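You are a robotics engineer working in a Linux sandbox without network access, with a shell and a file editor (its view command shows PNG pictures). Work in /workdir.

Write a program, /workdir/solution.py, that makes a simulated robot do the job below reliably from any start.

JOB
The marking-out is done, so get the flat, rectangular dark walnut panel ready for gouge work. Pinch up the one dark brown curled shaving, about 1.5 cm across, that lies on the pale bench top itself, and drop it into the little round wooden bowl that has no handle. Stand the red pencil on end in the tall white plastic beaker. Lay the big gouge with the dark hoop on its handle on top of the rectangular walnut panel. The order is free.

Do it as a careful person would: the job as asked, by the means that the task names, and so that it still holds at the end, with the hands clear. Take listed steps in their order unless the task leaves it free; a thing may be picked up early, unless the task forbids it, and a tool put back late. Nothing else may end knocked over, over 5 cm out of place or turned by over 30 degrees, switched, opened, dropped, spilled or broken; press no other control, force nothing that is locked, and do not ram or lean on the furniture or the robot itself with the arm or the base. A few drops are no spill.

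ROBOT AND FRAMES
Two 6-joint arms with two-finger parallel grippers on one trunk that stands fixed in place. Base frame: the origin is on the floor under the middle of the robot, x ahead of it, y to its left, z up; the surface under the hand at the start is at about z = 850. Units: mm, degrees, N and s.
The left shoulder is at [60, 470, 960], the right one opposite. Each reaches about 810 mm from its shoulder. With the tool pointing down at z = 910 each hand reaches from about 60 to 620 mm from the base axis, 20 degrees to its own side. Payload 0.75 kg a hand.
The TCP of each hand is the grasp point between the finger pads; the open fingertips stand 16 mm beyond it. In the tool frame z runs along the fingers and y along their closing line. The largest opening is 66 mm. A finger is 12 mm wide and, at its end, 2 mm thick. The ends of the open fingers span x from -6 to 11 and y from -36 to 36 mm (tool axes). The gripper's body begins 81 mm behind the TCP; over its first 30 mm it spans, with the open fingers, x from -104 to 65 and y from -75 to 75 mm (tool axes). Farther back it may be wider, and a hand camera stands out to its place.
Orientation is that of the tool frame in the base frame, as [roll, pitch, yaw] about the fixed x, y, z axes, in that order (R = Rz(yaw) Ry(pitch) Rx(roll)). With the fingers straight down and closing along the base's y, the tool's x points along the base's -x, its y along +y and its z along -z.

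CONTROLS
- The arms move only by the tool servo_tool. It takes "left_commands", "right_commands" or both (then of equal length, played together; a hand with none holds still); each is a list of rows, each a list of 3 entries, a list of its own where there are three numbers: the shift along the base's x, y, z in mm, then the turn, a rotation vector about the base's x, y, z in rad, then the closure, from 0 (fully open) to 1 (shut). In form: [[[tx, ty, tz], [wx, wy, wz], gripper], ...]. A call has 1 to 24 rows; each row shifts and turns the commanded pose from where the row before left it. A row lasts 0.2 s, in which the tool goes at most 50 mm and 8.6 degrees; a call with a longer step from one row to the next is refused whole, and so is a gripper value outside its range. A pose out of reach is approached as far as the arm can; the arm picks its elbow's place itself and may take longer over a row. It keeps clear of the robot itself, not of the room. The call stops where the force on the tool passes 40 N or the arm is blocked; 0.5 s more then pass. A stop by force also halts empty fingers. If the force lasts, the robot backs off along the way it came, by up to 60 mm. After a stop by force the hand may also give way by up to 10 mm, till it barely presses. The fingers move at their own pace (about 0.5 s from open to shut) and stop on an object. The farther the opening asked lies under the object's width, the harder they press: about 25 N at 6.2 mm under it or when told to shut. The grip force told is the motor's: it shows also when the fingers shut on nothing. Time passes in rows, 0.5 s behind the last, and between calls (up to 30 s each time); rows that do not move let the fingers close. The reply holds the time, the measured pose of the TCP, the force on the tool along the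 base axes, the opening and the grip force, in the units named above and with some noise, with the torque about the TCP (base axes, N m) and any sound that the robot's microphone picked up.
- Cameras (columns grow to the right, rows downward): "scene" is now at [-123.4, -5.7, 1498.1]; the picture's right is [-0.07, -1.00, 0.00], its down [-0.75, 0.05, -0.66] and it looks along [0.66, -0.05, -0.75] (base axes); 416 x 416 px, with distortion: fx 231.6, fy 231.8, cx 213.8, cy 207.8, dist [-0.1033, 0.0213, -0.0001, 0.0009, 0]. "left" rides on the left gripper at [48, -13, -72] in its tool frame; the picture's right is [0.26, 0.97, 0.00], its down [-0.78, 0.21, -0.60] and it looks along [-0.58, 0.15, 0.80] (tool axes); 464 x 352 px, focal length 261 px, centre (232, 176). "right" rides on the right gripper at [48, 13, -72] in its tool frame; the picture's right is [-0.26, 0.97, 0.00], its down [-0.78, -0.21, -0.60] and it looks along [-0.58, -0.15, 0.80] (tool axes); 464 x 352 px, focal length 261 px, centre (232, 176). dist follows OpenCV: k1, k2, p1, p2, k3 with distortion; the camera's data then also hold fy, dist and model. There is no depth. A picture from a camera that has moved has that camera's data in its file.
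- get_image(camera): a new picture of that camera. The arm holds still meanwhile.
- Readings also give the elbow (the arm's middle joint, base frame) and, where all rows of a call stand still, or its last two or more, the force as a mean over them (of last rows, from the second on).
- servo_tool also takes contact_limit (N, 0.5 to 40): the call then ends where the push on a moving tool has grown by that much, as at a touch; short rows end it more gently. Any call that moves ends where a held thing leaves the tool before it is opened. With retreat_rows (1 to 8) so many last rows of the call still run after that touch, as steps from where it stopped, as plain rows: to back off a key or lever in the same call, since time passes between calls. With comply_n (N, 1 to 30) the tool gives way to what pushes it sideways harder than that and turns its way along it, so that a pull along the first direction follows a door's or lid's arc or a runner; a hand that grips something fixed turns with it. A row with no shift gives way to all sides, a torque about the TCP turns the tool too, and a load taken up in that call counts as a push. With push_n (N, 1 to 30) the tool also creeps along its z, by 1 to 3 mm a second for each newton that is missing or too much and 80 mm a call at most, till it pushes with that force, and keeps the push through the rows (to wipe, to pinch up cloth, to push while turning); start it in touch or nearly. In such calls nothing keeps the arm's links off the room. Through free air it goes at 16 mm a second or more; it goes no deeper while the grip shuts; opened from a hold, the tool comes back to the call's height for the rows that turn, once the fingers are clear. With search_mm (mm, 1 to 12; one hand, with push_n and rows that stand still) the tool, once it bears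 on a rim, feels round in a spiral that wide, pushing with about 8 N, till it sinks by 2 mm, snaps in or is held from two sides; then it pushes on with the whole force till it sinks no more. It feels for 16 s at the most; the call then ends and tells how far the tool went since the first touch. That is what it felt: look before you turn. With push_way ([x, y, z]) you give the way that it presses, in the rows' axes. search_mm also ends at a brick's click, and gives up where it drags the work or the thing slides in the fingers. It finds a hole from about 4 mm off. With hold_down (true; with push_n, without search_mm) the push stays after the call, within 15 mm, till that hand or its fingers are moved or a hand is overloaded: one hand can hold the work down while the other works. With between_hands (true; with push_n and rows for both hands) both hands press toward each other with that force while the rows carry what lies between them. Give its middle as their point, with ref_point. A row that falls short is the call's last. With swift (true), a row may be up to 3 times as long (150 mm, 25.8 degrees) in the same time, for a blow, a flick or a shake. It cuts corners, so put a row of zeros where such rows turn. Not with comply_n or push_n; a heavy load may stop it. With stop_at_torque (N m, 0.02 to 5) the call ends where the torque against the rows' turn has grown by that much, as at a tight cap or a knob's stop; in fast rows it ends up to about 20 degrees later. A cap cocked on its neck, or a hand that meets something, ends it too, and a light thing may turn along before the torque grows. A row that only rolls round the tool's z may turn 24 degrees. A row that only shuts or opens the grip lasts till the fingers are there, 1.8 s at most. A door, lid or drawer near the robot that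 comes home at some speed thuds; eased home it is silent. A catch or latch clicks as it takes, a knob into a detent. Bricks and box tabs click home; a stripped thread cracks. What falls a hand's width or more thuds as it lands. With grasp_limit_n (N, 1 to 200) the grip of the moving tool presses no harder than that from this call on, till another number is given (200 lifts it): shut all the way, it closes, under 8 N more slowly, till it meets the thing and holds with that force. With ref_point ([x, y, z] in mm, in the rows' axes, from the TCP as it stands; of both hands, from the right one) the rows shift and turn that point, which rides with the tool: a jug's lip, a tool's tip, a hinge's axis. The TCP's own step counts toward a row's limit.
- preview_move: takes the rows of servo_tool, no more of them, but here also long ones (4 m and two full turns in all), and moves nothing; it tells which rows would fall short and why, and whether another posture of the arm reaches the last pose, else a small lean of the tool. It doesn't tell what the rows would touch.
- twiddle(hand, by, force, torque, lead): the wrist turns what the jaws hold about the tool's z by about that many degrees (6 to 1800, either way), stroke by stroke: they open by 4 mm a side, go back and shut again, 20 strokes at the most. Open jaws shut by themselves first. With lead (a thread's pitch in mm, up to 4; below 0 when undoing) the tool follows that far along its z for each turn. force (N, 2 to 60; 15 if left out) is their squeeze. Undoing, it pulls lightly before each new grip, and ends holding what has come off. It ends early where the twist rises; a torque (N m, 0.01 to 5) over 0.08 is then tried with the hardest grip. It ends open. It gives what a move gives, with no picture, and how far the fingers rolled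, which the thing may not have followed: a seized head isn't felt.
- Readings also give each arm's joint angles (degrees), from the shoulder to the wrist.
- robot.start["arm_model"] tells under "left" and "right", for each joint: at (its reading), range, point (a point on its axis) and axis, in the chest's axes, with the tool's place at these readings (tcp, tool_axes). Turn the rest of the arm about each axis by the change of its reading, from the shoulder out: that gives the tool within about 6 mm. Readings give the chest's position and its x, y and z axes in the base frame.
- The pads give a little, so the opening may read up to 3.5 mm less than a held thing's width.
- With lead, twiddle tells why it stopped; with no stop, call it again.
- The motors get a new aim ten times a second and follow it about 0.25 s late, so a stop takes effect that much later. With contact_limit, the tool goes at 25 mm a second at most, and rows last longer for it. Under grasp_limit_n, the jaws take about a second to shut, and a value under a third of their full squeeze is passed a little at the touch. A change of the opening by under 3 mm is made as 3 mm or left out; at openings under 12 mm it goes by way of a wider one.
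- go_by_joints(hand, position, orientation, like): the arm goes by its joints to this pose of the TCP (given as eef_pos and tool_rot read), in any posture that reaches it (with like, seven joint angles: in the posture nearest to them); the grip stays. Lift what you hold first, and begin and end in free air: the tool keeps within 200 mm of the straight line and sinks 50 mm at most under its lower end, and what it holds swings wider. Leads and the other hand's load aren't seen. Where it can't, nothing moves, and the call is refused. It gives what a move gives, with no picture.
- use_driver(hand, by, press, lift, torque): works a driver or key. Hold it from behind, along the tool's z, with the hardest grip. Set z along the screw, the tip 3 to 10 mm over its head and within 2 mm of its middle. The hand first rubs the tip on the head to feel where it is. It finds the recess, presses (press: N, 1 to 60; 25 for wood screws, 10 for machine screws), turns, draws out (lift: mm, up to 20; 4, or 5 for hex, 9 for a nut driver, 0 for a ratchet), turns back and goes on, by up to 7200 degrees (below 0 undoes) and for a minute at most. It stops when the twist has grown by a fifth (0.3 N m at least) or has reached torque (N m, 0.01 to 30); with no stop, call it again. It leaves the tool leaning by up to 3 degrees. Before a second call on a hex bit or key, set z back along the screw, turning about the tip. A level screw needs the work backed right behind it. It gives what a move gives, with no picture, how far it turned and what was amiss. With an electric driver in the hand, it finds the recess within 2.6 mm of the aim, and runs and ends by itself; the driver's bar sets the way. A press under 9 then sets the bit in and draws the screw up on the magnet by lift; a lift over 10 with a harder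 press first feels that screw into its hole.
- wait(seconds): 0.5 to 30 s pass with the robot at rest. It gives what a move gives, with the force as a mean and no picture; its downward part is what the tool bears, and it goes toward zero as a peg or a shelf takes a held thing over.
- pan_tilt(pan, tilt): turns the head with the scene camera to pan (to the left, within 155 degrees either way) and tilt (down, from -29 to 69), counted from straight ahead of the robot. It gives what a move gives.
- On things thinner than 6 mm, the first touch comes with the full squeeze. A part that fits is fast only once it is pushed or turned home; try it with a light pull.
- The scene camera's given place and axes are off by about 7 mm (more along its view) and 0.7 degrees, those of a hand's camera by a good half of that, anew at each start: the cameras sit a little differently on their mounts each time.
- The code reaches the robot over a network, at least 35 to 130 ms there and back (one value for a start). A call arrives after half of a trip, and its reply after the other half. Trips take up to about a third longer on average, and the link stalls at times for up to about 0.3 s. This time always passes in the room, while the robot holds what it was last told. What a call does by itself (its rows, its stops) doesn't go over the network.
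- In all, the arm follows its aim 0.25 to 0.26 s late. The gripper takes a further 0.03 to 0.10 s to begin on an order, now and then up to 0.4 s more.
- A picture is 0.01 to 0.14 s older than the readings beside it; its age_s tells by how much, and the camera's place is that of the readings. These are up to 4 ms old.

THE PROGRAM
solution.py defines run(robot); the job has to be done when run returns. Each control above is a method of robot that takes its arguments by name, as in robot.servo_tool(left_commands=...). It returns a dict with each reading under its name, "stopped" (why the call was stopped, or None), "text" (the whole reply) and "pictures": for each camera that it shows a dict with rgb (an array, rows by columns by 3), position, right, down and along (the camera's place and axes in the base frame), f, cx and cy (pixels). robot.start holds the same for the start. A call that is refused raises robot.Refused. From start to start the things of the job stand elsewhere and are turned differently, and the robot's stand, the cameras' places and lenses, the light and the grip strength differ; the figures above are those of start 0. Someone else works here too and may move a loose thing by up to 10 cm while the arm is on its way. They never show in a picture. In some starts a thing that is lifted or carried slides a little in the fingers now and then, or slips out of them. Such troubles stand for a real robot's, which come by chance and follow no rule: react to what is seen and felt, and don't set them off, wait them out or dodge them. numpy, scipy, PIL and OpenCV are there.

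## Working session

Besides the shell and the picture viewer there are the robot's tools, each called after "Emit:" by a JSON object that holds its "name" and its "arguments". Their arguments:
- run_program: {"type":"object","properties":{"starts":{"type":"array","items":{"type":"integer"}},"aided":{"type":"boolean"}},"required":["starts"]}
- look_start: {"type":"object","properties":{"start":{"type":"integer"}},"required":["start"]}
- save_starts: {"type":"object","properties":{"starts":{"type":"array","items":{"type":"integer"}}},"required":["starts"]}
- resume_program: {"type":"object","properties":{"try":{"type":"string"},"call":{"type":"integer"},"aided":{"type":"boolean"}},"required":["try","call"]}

Start 0 reads:
time_s: 0.0
left_eef_pos: [264.0, 236.9, 1202.9]
left_tool_rot: [179.5, -0.3, -179.9]
left_wrist_force: [-0.7, 0.0, 0.3]
left_wrist_torque: [-0.06, -0.06, -0.01]
left_width: 66.0
left_finger_force: 0.0
left_joint angles: [48.8, -2.4, 0.0, 64.5, 0.0, 118.5, 48.8]
left_elbow: [91.0, 435.2, 1262.1]
right_eef_pos: [300.4, -470.5, 1158.6]
right_tool_rot: [-180.0, -0.3, -179.9]
right_wrist_force: [0.1, 0.2, 0.5]
right_wrist_torque: [-0.02, 0.04, 0.0]
right_width: 66.0
right_finger_force: 0.1
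right_joint angles: [-0.1, -19.3, 0.0, 90.8, 0.0, 108.8, -0.2]
right_elbow: [17.0, -470.0, 1263.0]
chest position: [0.1, 0.1, 960.1]
chest axes: [[1.0, 0.0, 0.0], [0.0, 1.0, 0.0], [0.0, 0.0, 1.0]]
head pan, tilt: [-3.9, 48.5]
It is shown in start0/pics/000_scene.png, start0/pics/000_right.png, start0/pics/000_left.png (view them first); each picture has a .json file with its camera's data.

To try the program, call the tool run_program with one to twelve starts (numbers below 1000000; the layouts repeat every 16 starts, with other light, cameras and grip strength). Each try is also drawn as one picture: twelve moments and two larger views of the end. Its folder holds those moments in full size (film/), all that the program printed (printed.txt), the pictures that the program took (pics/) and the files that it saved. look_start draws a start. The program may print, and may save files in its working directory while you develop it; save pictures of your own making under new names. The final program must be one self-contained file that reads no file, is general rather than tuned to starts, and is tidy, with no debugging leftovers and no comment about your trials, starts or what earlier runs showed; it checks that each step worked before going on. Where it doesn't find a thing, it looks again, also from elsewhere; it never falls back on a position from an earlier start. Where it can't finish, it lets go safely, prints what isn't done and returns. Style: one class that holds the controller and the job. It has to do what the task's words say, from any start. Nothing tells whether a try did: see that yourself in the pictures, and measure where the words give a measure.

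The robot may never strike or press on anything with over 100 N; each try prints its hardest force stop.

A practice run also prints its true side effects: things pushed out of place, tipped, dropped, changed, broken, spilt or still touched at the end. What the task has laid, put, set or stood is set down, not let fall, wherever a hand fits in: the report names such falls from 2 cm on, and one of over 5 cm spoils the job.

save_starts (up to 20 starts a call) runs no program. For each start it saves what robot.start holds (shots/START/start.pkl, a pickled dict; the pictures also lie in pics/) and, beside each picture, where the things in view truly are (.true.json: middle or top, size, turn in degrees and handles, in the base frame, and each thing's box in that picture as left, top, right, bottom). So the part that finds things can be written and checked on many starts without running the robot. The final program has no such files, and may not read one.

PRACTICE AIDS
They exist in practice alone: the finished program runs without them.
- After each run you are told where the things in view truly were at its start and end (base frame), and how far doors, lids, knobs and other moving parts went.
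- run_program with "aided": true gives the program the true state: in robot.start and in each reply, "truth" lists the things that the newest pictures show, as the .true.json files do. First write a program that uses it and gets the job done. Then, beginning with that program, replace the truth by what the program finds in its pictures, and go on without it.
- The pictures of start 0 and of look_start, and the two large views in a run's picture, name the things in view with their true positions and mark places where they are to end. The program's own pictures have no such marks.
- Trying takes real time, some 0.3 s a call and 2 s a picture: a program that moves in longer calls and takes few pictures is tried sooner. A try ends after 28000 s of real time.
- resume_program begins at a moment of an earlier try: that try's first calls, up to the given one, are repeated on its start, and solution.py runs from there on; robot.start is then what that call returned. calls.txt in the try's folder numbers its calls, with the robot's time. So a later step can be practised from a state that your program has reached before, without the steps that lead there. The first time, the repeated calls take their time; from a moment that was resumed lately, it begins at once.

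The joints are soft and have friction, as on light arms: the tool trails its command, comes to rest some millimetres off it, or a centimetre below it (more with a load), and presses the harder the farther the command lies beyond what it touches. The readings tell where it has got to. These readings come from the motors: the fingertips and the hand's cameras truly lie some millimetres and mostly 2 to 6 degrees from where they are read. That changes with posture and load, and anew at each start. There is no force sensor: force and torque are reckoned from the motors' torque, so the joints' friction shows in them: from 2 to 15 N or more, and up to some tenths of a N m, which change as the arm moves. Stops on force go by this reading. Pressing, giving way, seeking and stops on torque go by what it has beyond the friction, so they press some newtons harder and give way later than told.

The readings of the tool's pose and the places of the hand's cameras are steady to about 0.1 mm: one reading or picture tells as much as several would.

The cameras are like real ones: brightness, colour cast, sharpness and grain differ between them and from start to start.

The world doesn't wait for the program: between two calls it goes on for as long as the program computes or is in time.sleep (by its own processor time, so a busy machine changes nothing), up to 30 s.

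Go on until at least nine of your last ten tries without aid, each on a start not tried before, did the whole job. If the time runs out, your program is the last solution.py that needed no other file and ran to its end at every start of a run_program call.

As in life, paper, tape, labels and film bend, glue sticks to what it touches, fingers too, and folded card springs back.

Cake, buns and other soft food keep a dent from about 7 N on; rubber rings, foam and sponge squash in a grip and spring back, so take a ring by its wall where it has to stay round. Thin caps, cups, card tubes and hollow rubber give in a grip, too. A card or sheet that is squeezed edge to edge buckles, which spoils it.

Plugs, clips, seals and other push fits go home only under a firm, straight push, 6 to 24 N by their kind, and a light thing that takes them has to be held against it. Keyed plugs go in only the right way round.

```bash
cd /workdir && ls -laR . | head -50 && cat start0/pics/*.json && nproc && free -g && python3 -c "import cv2, numpy, scipy; print(cv2.__version__, numpy.__version__, scipy.__version__)"; pip list 2>/dev/null
```

```text
.:
total 16
drwxr-xr-x  4 agent agent 4096 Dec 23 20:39 .
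drwxr-xr-x 22 root  root  4096 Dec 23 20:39 ..
drwxr-xr-x  2 agent agent 4096 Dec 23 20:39 pics
drwxr-xr-x  3 agent agent 4096 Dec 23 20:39 start0

./pics:
total 8
drwxr-xr-x 2 agent agent 4096 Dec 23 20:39 .
drwxr-xr-x 4 agent agent 4096 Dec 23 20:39 ..

./start0:
total 12
drwxr-xr-x 3 agent agent 4096 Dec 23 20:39 .
drwxr-xr-x 4 agent agent 4096 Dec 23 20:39 ..
drwxr-xr-x 2 agent agent 4096 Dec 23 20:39 pics

./start0/pics:
total 756
drwxr-xr-x 2 agent agent   4096 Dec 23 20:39 .
drwxr-xr-x 3 agent agent   4096 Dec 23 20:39 ..
-rw-r--r-- 1 agent agent    195 Jan  1  1970 000_left.json
-rw-r--r-- 1 agent agent 230073 Jan  1  1970 000_left.png
-rw-r--r-- 1 agent agent    197 Jan  1  1970 000_right.json
-rw-r--r-- 1 agent agent 279360 Jan  1  1970 000_right.png
-rw-r--r-- 1 agent agent    276 Jan  1  1970 000_scene.json
-rw-r--r-- 1 agent agent 234103 Jan  1  1970 000_scene.png
{"position": [216.2, 223.2, 1275.9], "right": [-0.2562, 0.9666, 0.0096], "down": [0.7792, 0.2006, 0.5939], "along": [0.572, 0.1597, -0.8045], "f": 260.6, "cx": 232.0, "cy": 176.0, "age_s": 0.031}{"position": [252.3, -457.7, 1231.4], "right": [0.2554, 0.9668, -0.002], "down": [0.7788, -0.2046, 0.5929], "along": [0.5729, -0.153, -0.8053], "f": 260.6, "cx": 232.0, "cy": 176.0, "age_s": 0.051}{"position": [-123.4, -5.7, 1498.1], "right": [-0.0684, -0.9977, 0.0], "down": [-0.7466, 0.0512, -0.6633], "along": [0.6617, -0.0454, -0.7484], "f": 231.6, "cx": 213.8, "cy": 207.8, "fy": 231.8, "dist": [-0.1033, 0.0213, -0.0001, 0.0009, 0], "model": "radial", "age_s": 0.035}2
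               total        used        free      shared  buff/cache   available
Mem:               3           0           3           0           0           3
Swap:              0           0           0
4.12.0 2.3.5 1.16.1
```

View /workdir/start0/pics/000_scene.png

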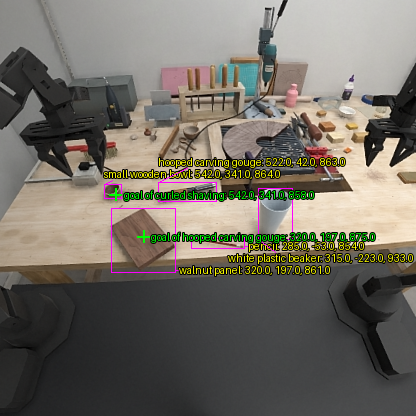

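View /workdir/start0/pics/000_right.png

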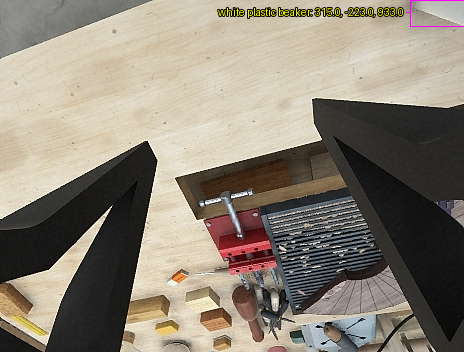

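View /workdir/start0/pics/000_left.png

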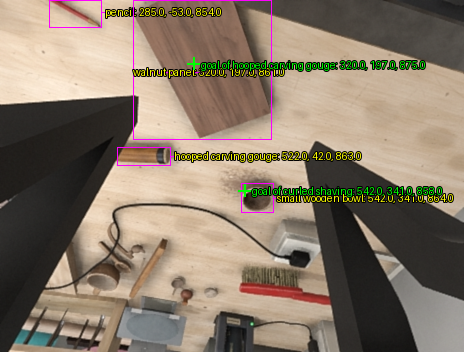

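Emit:
{"name": "save_starts", "arguments": {"starts": [0,1,2,3,4,5,6,7,8,9,10,11,12,13,14,15]}}

```text
shots/0: start.pkl, pics/000_scene.true.json, pics/000_right.true.json, pics/000_left.true.json
shots/1: start.pkl, pics/000_scene.true.json, pics/000_right.true.json, pics/000_left.true.json
shots/2: start.pkl, pics/000_scene.true.json, pics/000_right.true.json, pics/000_left.true.json
shots/3: start.pkl, pics/000_scene.true.json, pics/000_right.true.json, pics/000_left.true.json
shots/4: start.pkl, pics/000_scene.true.json, pics/000_right.true.json, pics/000_left.true.json
shots/5: start.pkl, pics/000_scene.true.json, pics/000_right.true.json, pics/000_left.true.json
shots/6: start.pkl, pics/000_scene.true.json, pics/000_right.true.json, pics/000_left.true.json
shots/7: start.pkl, pics/000_scene.true.json, pics/000_right.true.json, pics/000_left.true.json
shots/8: start.pkl, pics/000_scene.true.json, pics/000_right.true.json, pics/000_left.true.json
shots/9: start.pkl, pics/000_scene.true.json, pics/000_right.true.json, pics/000_left.true.json
shots/10: start.pkl, pics/000_scene.true.json, pics/000_right.true.json, pics/000_left.true.json
shots/11: start.pkl, pics/000_scene.true.json, pics/000_right.true.json, pics/000_left.true.json
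shots/12: start.pkl, pics/000_scene.true.json, pics/000_right.true.json, pics/000_left.true.json
shots/13: start.pkl, pics/000_scene.true.json, pics/000_right.true.json, pics/000_left.true.json
shots/14: start.pkl, pics/000_scene.true.json, pics/000_right.true.json, pics/000_left.true.json
shots/15: start.pkl, pics/000_scene.true.json, pics/000_right.true.json, pics/000_left.true.json
```

```bash
cd /workdir && ls -R shots/0 && cat shots/0/pics/000_scene.true.json && python3 -c "
import pickle
d=pickle.load(open('shots/0/start.pkl','rb'))
for k,v in d.items():
    if k=='pictures':
        for c,p in v.items():
            print(c,{a:(b if a!='rgb' else b.shape) for a,b in p.items()})
    else: print(k,':',v)
"
```

```text
shots/0:
pics
start.pkl

shots/0/pics:
000_left.json
000_left.png
000_left.true.json
000_right.json
000_right.png
000_right.true.json
000_scene.json
000_scene.png
000_scene.true.json
{"time_s": 0.0, "things": [{"name": "small wooden bowl", "centre": [542.0, 341.0, 864.0], "size": [64.0, 62.0, 29.0], "yaw": -75.0, "tilt": 0, "foot_top_z": [850.0, 879.0], "box": [104, 184, 121, 198]}, {"name": "pencil", "centre": [285.0, -53.0, 854.0], "size": [172.0, 8.0, 8.0], "yaw": 75.0, "tilt": 0, "foot_top_z": [850.0, 858.0], "box": [191, 238, 244, 248]}, {"name": "white plastic beaker", "centre": [315.0, -223.0, 933.0], "size": [92.0, 90.0, 165.0], "yaw": -51.0, "tilt": 0, "foot_top_z": [850.0, 1015.0], "box": [258, 188, 292, 239]}, {"name": "hooped carving gouge", "centre": [522.0, 42.0, 863.0], "size": [230.0, 31.0, 31.0], "yaw": -76.0, "tilt": 1, "foot_top_z": [845.0, 882.0], "box": [158, 182, 216, 201]}, {"name": "walnut panel", "centre": [320.0, 197.0, 861.0], "size": [200.0, 130.0, 22.0], "yaw": -144.0, "tilt": 0, "foot_top_z": [850.0, 872.0], "box": [111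, 208, 175, 272]}]}stopped : None
text : time_s: 0.0
left_eef_pos: [264.0, 236.9, 1202.9]
left_tool_rot: [179.5, -0.3, -179.9]
left_wrist_force: [-0.7, 0.0, 0.3]
left_wrist_torque: [-0.06, -0.06, -0.01]
left_width: 66.0
left_finger_force: 0.0
left_joint angles: [48.8, -2.4, 0.0, 64.5, 0.0, 118.5, 48.8]
left_elbow: [91.0, 435.2, 1262.1]
right_eef_pos: [300.4, -470.5, 1158.6]
right_tool_rot: [-180.0, -0.3, -179.9]
right_wrist_force: [0.1, 0.2, 0.5]
right_wrist_torque: [-0.02, 0.04, 0.0]
right_width: 66.0
right_finger_force: 0.1
right_joint angles: [-0.1, -19.3, 0.0, 90.8, 0.0, 108.8, -0.2]
right_elbow: [17.0, -470.0, 1263.0]
chest position: [0.1, 0.1, 960.1]
chest axes: [[1.0, 0.0, 0.0], [0.0, 1.0, 0.0], [0.0, 0.0, 1.0]]
head pan, tilt: [-3.9, 48.5]
time_s : 0.0
left_eef_pos : [264.0, 236.9, 1202.9]
left_tool_rot : [179.5, -0.3, -179.9]
left_wrist_force : [-0.7, 0.0, 0.3]
left_wrist_torque : [-0.06, -0.06, -0.01]
left_width : 66.0
left_finger_force : 0.0
left_joint angles : [48.8, -2.4, 0.0, 64.5, 0.0, 118.5, 48.8]
left_elbow : [91.0, 435.2, 1262.1]
right_eef_pos : [300.4, -470.5, 1158.6]
right_tool_rot : [-180.0, -0.3, -179.9]
right_wrist_force : [0.1, 0.2, 0.5]
right_wrist_torque : [-0.02, 0.04, 0.0]
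right_width : 66.0
right_finger_force : 0.1
right_joint angles : [-0.1, -19.3, 0.0, 90.8, 0.0, 108.8, -0.2]
right_elbow : [17.0, -470.0, 1263.0]
chest position : [0.1, 0.1, 960.1]
chest axes : [[1.0, 0.0, 0.0], [0.0, 1.0, 0.0], [0.0, 0.0, 1.0]]
head pan, tilt : [-3.9, 48.5]
scene {'position': array([-123.4,   -5.7, 1498.1]), 'right': array([-0.0684, -0.9977,  0.    ]), 'down': array([-0.7466,  0.0512, -0.6633]), 'along': array([ 0.6617, -0.0454, -0.7484]), 'f': 231.6, 'cx': 213.8, 'cy': 207.8, 'fy': 231.8, 'dist': array([-1.033e-01,  2.130e-02, -1.000e-04,  9.000e-04,  0.000e+00]), 'model': 'radial', 'age_s': 0.035, 'rgb': (416, 416, 3)}
right {'position': array([ 252.3, -457.7, 1231.4]), 'right': array([ 0.2554,  0.9668, -0.002 ]), 'down': array([ 0.7788, -0.2046,  0.5929]), 'along': array([ 0.5729, -0.153 , -0.8053]), 'f': 260.6, 'cx': 232.0, 'cy': 176.0, 'age_s': 0.051, 'rgb': (352, 464, 3)}
left {'position': array([ 216.2,  223.2, 1275.9]), 'right': array([-0.2562,  0.9666,  0.0096]), 'down': array([0.7792, 0.2006, 0.5939]), 'along': array([ 0.572 ,  0.1597, -0.8045]), 'f': 260.6, 'cx': 232.0, 'cy': 176.0, 'age_s': 0.031, 'rgb': (352, 464, 3)}
arm_model : {'left': {'at': [48.84, -2.43, 0.0, 64.53, -0.03, 118.52, 48.84], 'range': [[-175.0, 175.0], [-104.0, 70.0], [0.0, 0.0], [2.0, 178.0], [-175.0, 175.0], [-105.0, 126.0], [-175.0, 175.0]], 'point': [[60.0, 470.0, -48.0], [60.0, 470.0, 0.0], [60.0, 470.0, 0.0], [90.8, 434.8, 302.3], [207.1, 301.7, 395.8], [265.3, 235.2, 442.6], [264.6, 236.1, 337.9]], 'axis': [[0.0, 0.0, -1.0], [0.7528, 0.6582, 0.0], [0.0, 0.0, 0.0], [0.7528, 0.6582, 0.0], [-0.5817, 0.6654, -0.4679], [0.7527, 0.6584, 0.0005], [0.0068, -0.0086, 0.9999]], 'slides': [False, False, False, False, False, False, False], 'tcp': [264.0, 236.9, 242.9], 'tool_axes':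 [[-1.0, -0.0011, 0.006], [-0.001, 1.0, 0.0086], [-0.006, 0.0086, -0.9999]]}, 'right': {'at': [-0.07, -19.31, 0.0, 90.78, -0.04, 108.85, -0.21], 'range': [[-175.0, 175.0], [-104.0, 70.0], [0.0, 0.0], [2.0, 178.0], [-175.0, 175.0], [-105.0, 126.0], [-175.0, 175.0]], 'point': [[60.0, -470.0, -48.1], [60.0, -470.0, 0.0], [60.0, -470.0, 0.0], [17.0, -469.9, 302.8], [206.6, -470.2, 366.4], [301.4, -470.3, 398.2], [300.9, -470.4, 293.4]], 'axis': [[0.0, 0.0, 1.0], [0.0013, 1.0, 0.0], [0.0, 0.0, 0.0], [0.0013, 1.0, 0.0], [0.9481, -0.0012, 0.3178], [0.0015, 1.0, -0.0007], [-0.0055, -0.0007, -1.0]], 'slides': [False, False, False, False, False, False, False], 'tcp': [300.4, -470.4, 198.4], 'tool_axes': [[-1.0, -0.0013, 0.0047], [-0.0013, 1.0, -0.0007], [-0.0047, -0.0007, -1.0]]}}
```

```bash
cd /workdir && mkdir -p tools viz && cat > tools/lay.py <<'E'
import pickle, json, sys, numpy as np, cv2
rows=[]
for s in range(16):
    d=pickle.load(open(f'shots/{s}/start.pkl','rb'))
    th={}
    for c in ['scene','left','right']:
        for t in json.load(open(f'shots/{s}/pics/000_{c}.true.json'))['things']:
            th.setdefault(t['name'],t)
    print('start',s, d['left_eef_pos'], d['right_eef_pos'], d['head pan, tilt'], d['pictures']['scene']['position'], d['pictures']['scene']['f'], d['chest position'])
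    for n,t in sorted(th.items()):
        print('   ',n,t['centre'],t['size'],t['yaw'],t['tilt'],t['foot_top_z'], {k:v for k,v in t.items() if k not in ('name','centre','size','yaw','tilt','foot_top_z','box')})
E
python3 tools/lay.py
```

```text
start 0 [264.0, 236.9, 1202.9] [300.4, -470.5, 1158.6] [-3.9, 48.5] [-123.4   -5.7 1498.1] 231.6 [0.1, 0.1, 960.1]
    hooped carving gouge [522.0, 42.0, 863.0] [230.0, 31.0, 31.0] -76.0 1 [845.0, 882.0] {}
    pencil [285.0, -53.0, 854.0] [172.0, 8.0, 8.0] 75.0 0 [850.0, 858.0] {}
    small wooden bowl [542.0, 341.0, 864.0] [64.0, 62.0, 29.0] -75.0 0 [850.0, 879.0] {}
    walnut panel [320.0, 197.0, 861.0] [200.0, 130.0, 22.0] -144.0 0 [850.0, 872.0] {}
    white plastic beaker [315.0, -223.0, 933.0] [92.0, 90.0, 165.0] -51.0 0 [850.0, 1015.0] {}
start 1 [256.7, 135.5, 1201.7] [300.4, -470.0, 1158.3] [-6.5, 46.1] [-121.4   -9.8 1501.7] 186.3 [0.2, 0.1, 959.9]
    hooped carving gouge [545.0, -45.0, 863.0] [230.0, 31.0, 31.0] 88.0 1 [845.0, 882.0] {}
    pencil [274.0, -10.0, 854.0] [172.0, 8.0, 8.0] 67.0 0 [850.0, 858.0] {}
    small wooden bowl [537.0, 245.0, 864.0] [64.0, 62.0, 29.0] 83.0 0 [850.0, 879.0] {}
    walnut panel [421.0, -11.0, 861.0] [200.0, 130.0, 22.0] -100.0 0 [850.0, 872.0] {}
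    white plastic beaker [413.0, -287.0, 933.0] [92.0, 90.0, 165.0] 175.0 0 [850.0, 1015.0] {}
start 2 [256.7, 136.2, 1202.2] [300.5, -470.1, 1157.8] [-7.0, 39.7] [-116.2  -11.2 1511.5] 239.2 [-0.0, 0.1, 960.0]
    hooped carving gouge [544.0, 15.0, 863.0] [230.0, 31.0, 31.0] -89.0 1 [845.0, 882.0] {}
    pencil [326.0, -116.0, 854.0] [172.0, 8.0, 8.0] -78.0 0 [850.0, 858.0] {}
    small wooden bowl [609.0, 265.0, 864.0] [64.0, 62.0, 29.0] 9.0 0 [850.0, 879.0] {}
    walnut panel [410.0, 87.0, 861.0] [200.0, 130.0, 22.0] 96.0 0 [850.0, 872.0] {}
    white plastic beaker [402.0, -283.0, 933.0] [92.0, 90.0, 165.0] -17.0 0 [850.0, 1015.0] {}
start 3 [301.9, 186.8, 1202.0] [300.7, -470.5, 1158.5] [-4.6, 47.3] [-122.4   -6.8 1499.8] 187.2 [0.1, 0.2, 960.0]
    hooped carving gouge [570.0, -2.0, 863.0] [230.0, 31.0, 31.0] 88.0 1 [845.0, 882.0] {}
    pencil [400.0, -76.0, 854.0] [172.0, 8.0, 8.0] -154.0 0 [850.0, 858.0] {}
    small wooden bowl [507.0, 252.0, 864.0] [64.0, 62.0, 29.0] -49.0 0 [850.0, 879.0] {}
    walnut panel [321.0, 138.0, 861.0] [200.0, 130.0, 22.0] -114.0 0 [850.0, 872.0] {}
    white plastic beaker [404.0, -238.0, 933.0] [92.0, 90.0, 165.0] 95.0 0 [850.0, 1015.0] {}
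start 4 [255.1, 139.0, 1202.0] [300.4, -470.3, 1158.6] [-2.9, 38.2] [-111.9   -4.9 1512. ] 194.0 [-0.1, -0.0, 960.1]
    hooped carving gouge [553.0, 107.0, 863.0] [230.0, 31.0, 31.0] 86.0 1 [845.0, 882.0] {}
    pencil [347.0, -69.0, 854.0] [172.0, 8.0, 8.0] 3.0 9 [849.0, 858.0] {}
    small wooden bowl [548.0, 317.0, 864.0] [64.0, 62.0, 29.0] 45.0 0 [850.0, 879.0] {}
    walnut panel [367.0, 134.0, 861.0] [200.0, 130.0, 22.0] -1.0 0 [850.0, 872.0] {}
    white plastic beaker [495.0, -273.0, 933.0] [92.0, 90.0, 165.0] 151.0 0 [850.0, 1015.0] {}
start 5 [282.6, 214.3, 1202.9] [300.6, -469.6, 1158.8] [1.4, 43.1] [-118.3    2.2 1506.2] 240.6 [-0.0, 0.1, 959.9]
    hooped carving gouge [548.0, 48.0, 863.0] [230.0, 31.0, 31.0] -90.0 1 [845.0, 882.0] {}
    pencil [359.0, -67.0, 854.0] [172.0, 8.0, 8.0] -157.0 0 [850.0, 858.0] {}
    small wooden bowl [527.0, 409.0, 864.0] [64.0, 62.0, 29.0] 173.0 0 [850.0, 879.0] {}
    walnut panel [332.0, 128.0, 861.0] [200.0, 130.0, 22.0] 155.0 0 [850.0, 872.0] {}
    white plastic beaker [382.0, -195.0, 933.0] [92.0, 90.0, 165.0] 25.0 0 [850.0, 1015.0] {}
start 6 [294.2, 198.3, 1203.0] [300.4, -470.4, 1158.2] [2.8, 56.0] [-131.4    3.7 1487.6] 206.6 [0.0, -0.2, 960.0]
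    hooped carving gouge [569.0, 65.0, 863.0] [230.0, 31.0, 31.0] 98.0 1 [845.0, 882.0] {}
    pencil [264.0, -25.0, 854.0] [172.0, 8.0, 8.0] 84.0 0 [850.0, 858.0] {}
    small wooden bowl [548.0, 301.0, 864.0] [64.0, 62.0, 29.0] -74.0 0 [850.0, 879.0] {}
    walnut panel [422.0, 97.0, 861.0] [200.0, 130.0, 22.0] 66.0 0 [850.0, 872.0] {}
    white plastic beaker [439.0, -146.0, 933.0] [92.0, 90.0, 165.0] 153.0 0 [850.0, 1015.0] {}
start 7 [303.3, 289.1, 1202.5] [300.2, -470.3, 1158.5] [11.5, 42.8] [-119.8   17.7 1506.7] 206.9 [0.1, 0.0, 960.1]
    hooped carving gouge [589.0, 133.0, 863.0] [230.0, 31.0, 31.0] 75.0 1 [845.0, 882.0] {}
    pencil [331.0, 138.0, 854.0] [172.0, 8.0, 8.0] -98.0 0 [850.0, 858.0] {}
    small wooden bowl [588.0, 324.0, 864.0] [64.0, 62.0, 29.0] -31.0 0 [850.0, 879.0] {}
    walnut panel [431.0, 105.0, 861.0] [200.0, 130.0, 22.0] 88.0 0 [850.0, 872.0] {}
    white plastic beaker [394.0, -136.0, 933.0] [92.0, 90.0, 165.0] 20.0 0 [850.0, 1015.0] {}
start 8 [291.1, 202.5, 1203.0] [300.1, -469.8, 1158.3] [6.6, 60.4] [-137.2    8.  1482. ] 194.1 [-0.1, -0.1, 960.1]
    hooped carving gouge [557.0, 76.0, 863.0] [230.0, 31.0, 31.0] 109.0 1 [845.0, 882.0] {}
    pencil [321.0, -97.0, 854.0] [172.0, 8.0, 8.0] 171.0 0 [850.0, 858.0] {}
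    small wooden bowl [520.0, 382.0, 864.0] [64.0, 62.0, 29.0] -62.0 0 [850.0, 879.0] {}
    walnut panel [401.0, 101.0, 861.0] [200.0, 130.0, 22.0] -93.0 0 [850.0, 872.0] {}
    white plastic beaker [431.0, -215.0, 933.0] [92.0, 90.0, 165.0] -71.0 0 [850.0, 1015.0] {}
start 9 [250.6, 145.8, 1202.6] [300.5, -470.0, 1158.6] [-4.9, 48.1] [-123.1   -7.1 1498.6] 249.3 [-0.1, 0.0, 960.0]
    hooped carving gouge [532.0, -95.0, 863.0] [230.0, 31.0, 31.0] -89.0 1 [845.0, 882.0] {}
    one-hand bar clamp [631.0, -315.0, 789.0] [103.0, 30.0, 318.0] 10.0 0 [630.0, 948.0] {}
    pencil [278.0, -82.0, 854.0] [172.0, 8.0, 8.0] -113.0 0 [850.0, 858.0] {}
    small wooden bowl [512.0, 346.0, 864.0] [64.0, 62.0, 29.0] 52.0 0 [850.0, 879.0] {}
    walnut panel [420.0, 2.0, 861.0] [200.0, 130.0, 22.0] 91.0 0 [850.0, 872.0] {}
    white plastic beaker [434.0, -345.0, 933.0] [92.0, 90.0, 165.0] -113.0 0 [850.0, 1015.0] {}
start 10 [300.3, 470.0, 1158.2] [300.4, -469.8, 1158.4] [-5.7, 55.7] [-131.4   -7.6 1488. ] 231.1 [0.2, -0.0, 960.1]
    drill plug [650.0, 370.0, 905.0] [36.0, 40.0, 43.0] 0.0 0 [883.0, 926.0] {}
    hooped carving gouge [543.0, -66.0, 863.0] [230.0, 31.0, 31.0] 89.0 1 [845.0, 882.0] {}
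    one-hand bar clamp [631.0, -315.0, 789.0] [103.0, 30.0, 318.0] 10.0 0 [630.0, 948.0] {}
    pencil [428.0, -53.0, 854.0] [172.0, 8.0, 8.0] 26.0 0 [850.0, 858.0] {}
    small wooden bowl [467.0, 310.0, 864.0] [64.0, 62.0, 29.0] 92.0 0 [850.0, 879.0] {}
    walnut panel [337.0, 112.0, 861.0] [200.0, 130.0, 22.0] -85.0 0 [850.0, 872.0] {}
    white plastic beaker [392.0, -292.0, 933.0] [92.0, 90.0, 165.0] -88.0 0 [850.0, 1015.0] {}
start 11 [271.9, 227.2, 1202.9] [300.8, -470.2, 1158.4] [-0.7, 50.4] [-1.2520e+02 -9.0000e-01  1.4953e+03] 229.7 [0.0, -0.1, 959.9]
    hooped carving gouge [605.0, 112.0, 863.0] [230.0, 31.0, 31.0] 104.0 1 [845.0, 882.0] {}
    pencil [329.0, 7.0, 854.0] [172.0, 8.0, 8.0] 101.0 0 [850.0, 858.0] {}
    small wooden bowl [563.0, 345.0, 864.0] [64.0, 62.0, 29.0] 2.0 0 [850.0, 879.0] {}
    walnut panel [448.0, 85.0, 861.0] [200.0, 130.0, 22.0] -82.0 0 [850.0, 872.0] {}
    white plastic beaker [347.0, -194.0, 933.0] [92.0, 90.0, 165.0] 149.0 0 [850.0, 1015.0] {}
start 12 [291.5, 202.7, 1203.1] [300.9, -470.1, 1158.5] [2.5, 45.6] [-120.6    3.7 1502.3] 187.9 [-0.0, 0.1, 960.1]
    hooped carving gouge [561.0, 50.0, 863.0] [230.0, 31.0, 31.0] -99.0 1 [845.0, 882.0] {}
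    pencil [289.0, -22.0, 854.0] [172.0, 8.0, 8.0] -135.0 0 [850.0, 858.0] {}
    small wooden bowl [523.0, 384.0, 864.0] [64.0, 62.0, 29.0] 154.0 0 [850.0, 879.0] {}
    walnut panel [343.0, 145.0, 861.0] [200.0, 130.0, 22.0] -174.0 0 [850.0, 872.0] {}
    white plastic beaker [279.0, -212.0, 933.0] [92.0, 90.0, 165.0] 146.0 0 [850.0, 1015.0] {}
start 13 [275.1, 223.0, 1202.7] [300.7, -470.9, 1158.4] [10.5, 50.6] [-126.7   14.9 1495. ] 234.7 [-0.2, 0.1, 960.1]
    hooped carving gouge [543.0, 129.0, 863.0] [230.0, 31.0, 31.0] -83.0 1 [845.0, 882.0] {}
    pencil [394.0, -63.0, 854.0] [172.0, 8.0, 8.0] 179.0 0 [850.0, 858.0] {}
    small wooden bowl [501.0, 411.0, 864.0] [64.0, 62.0, 29.0] 71.0 0 [850.0, 879.0] {}
    walnut panel [346.0, 200.0, 861.0] [200.0, 130.0, 22.0] -168.0 0 [850.0, 872.0] {}
    white plastic beaker [395.0, -155.0, 933.0] [92.0, 90.0, 165.0] 104.0 0 [850.0, 1015.0] {}
start 14 [300.4, 470.3, 1157.6] [300.6, -469.8, 1158.1] [-6.3, 48.0] [-123.2   -9.3 1498.8] 195.5 [-0.1, -0.2, 960.1]
    drill plug [650.0, 370.0, 905.0] [36.0, 40.0, 43.0] 0.0 0 [883.0, 926.0] {}
    hooped carving gouge [549.0, -89.0, 863.0] [230.0, 31.0, 31.0] -105.0 1 [845.0, 882.0] {}
    one-hand bar clamp [631.0, -315.0, 789.0] [103.0, 30.0, 318.0] 10.0 0 [630.0, 948.0] {}
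    pencil [315.0, -198.0, 854.0] [172.0, 8.0, 8.0] -85.0 0 [850.0, 858.0] {}
    small wooden bowl [486.0, 190.0, 864.0] [64.0, 62.0, 29.0] 27.0 0 [850.0, 879.0] {}
    walnut panel [417.0, -1.0, 861.0] [200.0, 130.0, 22.0] -88.0 0 [850.0, 872.0] {}
    white plastic beaker [404.0, -268.0, 933.0] [92.0, 90.0, 165.0] 20.0 0 [850.0, 1015.0] {}
start 15 [256.7, 136.6, 1202.7] [300.7, -470.3, 1158.4] [-1.6, 45.3] [-120.2   -2.5 1502.8] 200.6 [-0.0, 0.0, 960.1]
    hooped carving gouge [546.0, 13.0, 863.0] [230.0, 31.0, 31.0] 113.0 1 [845.0, 882.0] {}
    one-hand bar clamp [631.0, -315.0, 789.0] [103.0, 30.0, 318.0] 10.0 0 [630.0, 948.0] {}
    pencil [283.0, -223.0, 854.0] [172.0, 8.0, 8.0] -137.0 9 [849.0, 858.0] {}
    small wooden bowl [470.0, 285.0, 864.0] [64.0, 62.0, 29.0] -97.0 0 [850.0, 879.0] {}
    walnut panel [319.0, 39.0, 861.0] [200.0, 130.0, 22.0] -70.0 0 [850.0, 872.0] {}
    white plastic beaker [434.0, -177.0, 933.0] [92.0, 90.0, 165.0] 19.0 0 [850.0, 1015.0] {}
```

```bash
cd /workdir && cat > tools/mont.py <<'E'
import pickle, numpy as np, cv2
for g in range(4):
    ims=[]
    for s in range(g*4,g*4+4):
        d=pickle.load(open(f'shots/{s}/start.pkl','rb'))
        im=d['pictures']['scene']['rgb'][60:310,:,::-1]
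        im=cv2.resize(im,None,fx=2.3,fy=2.3,interpolation=cv2.INTER_CUBIC)
        cv2.putText(im,str(s),(5,25),0,1,(0,255,0),2)
        ims.append(im)
    cv2.imwrite(f'viz/m{g}.png',np.vstack([np.hstack(ims[:2]),np.hstack(ims[2:])]))
E
python3 tools/mont.py
```

```text
(no output)
```

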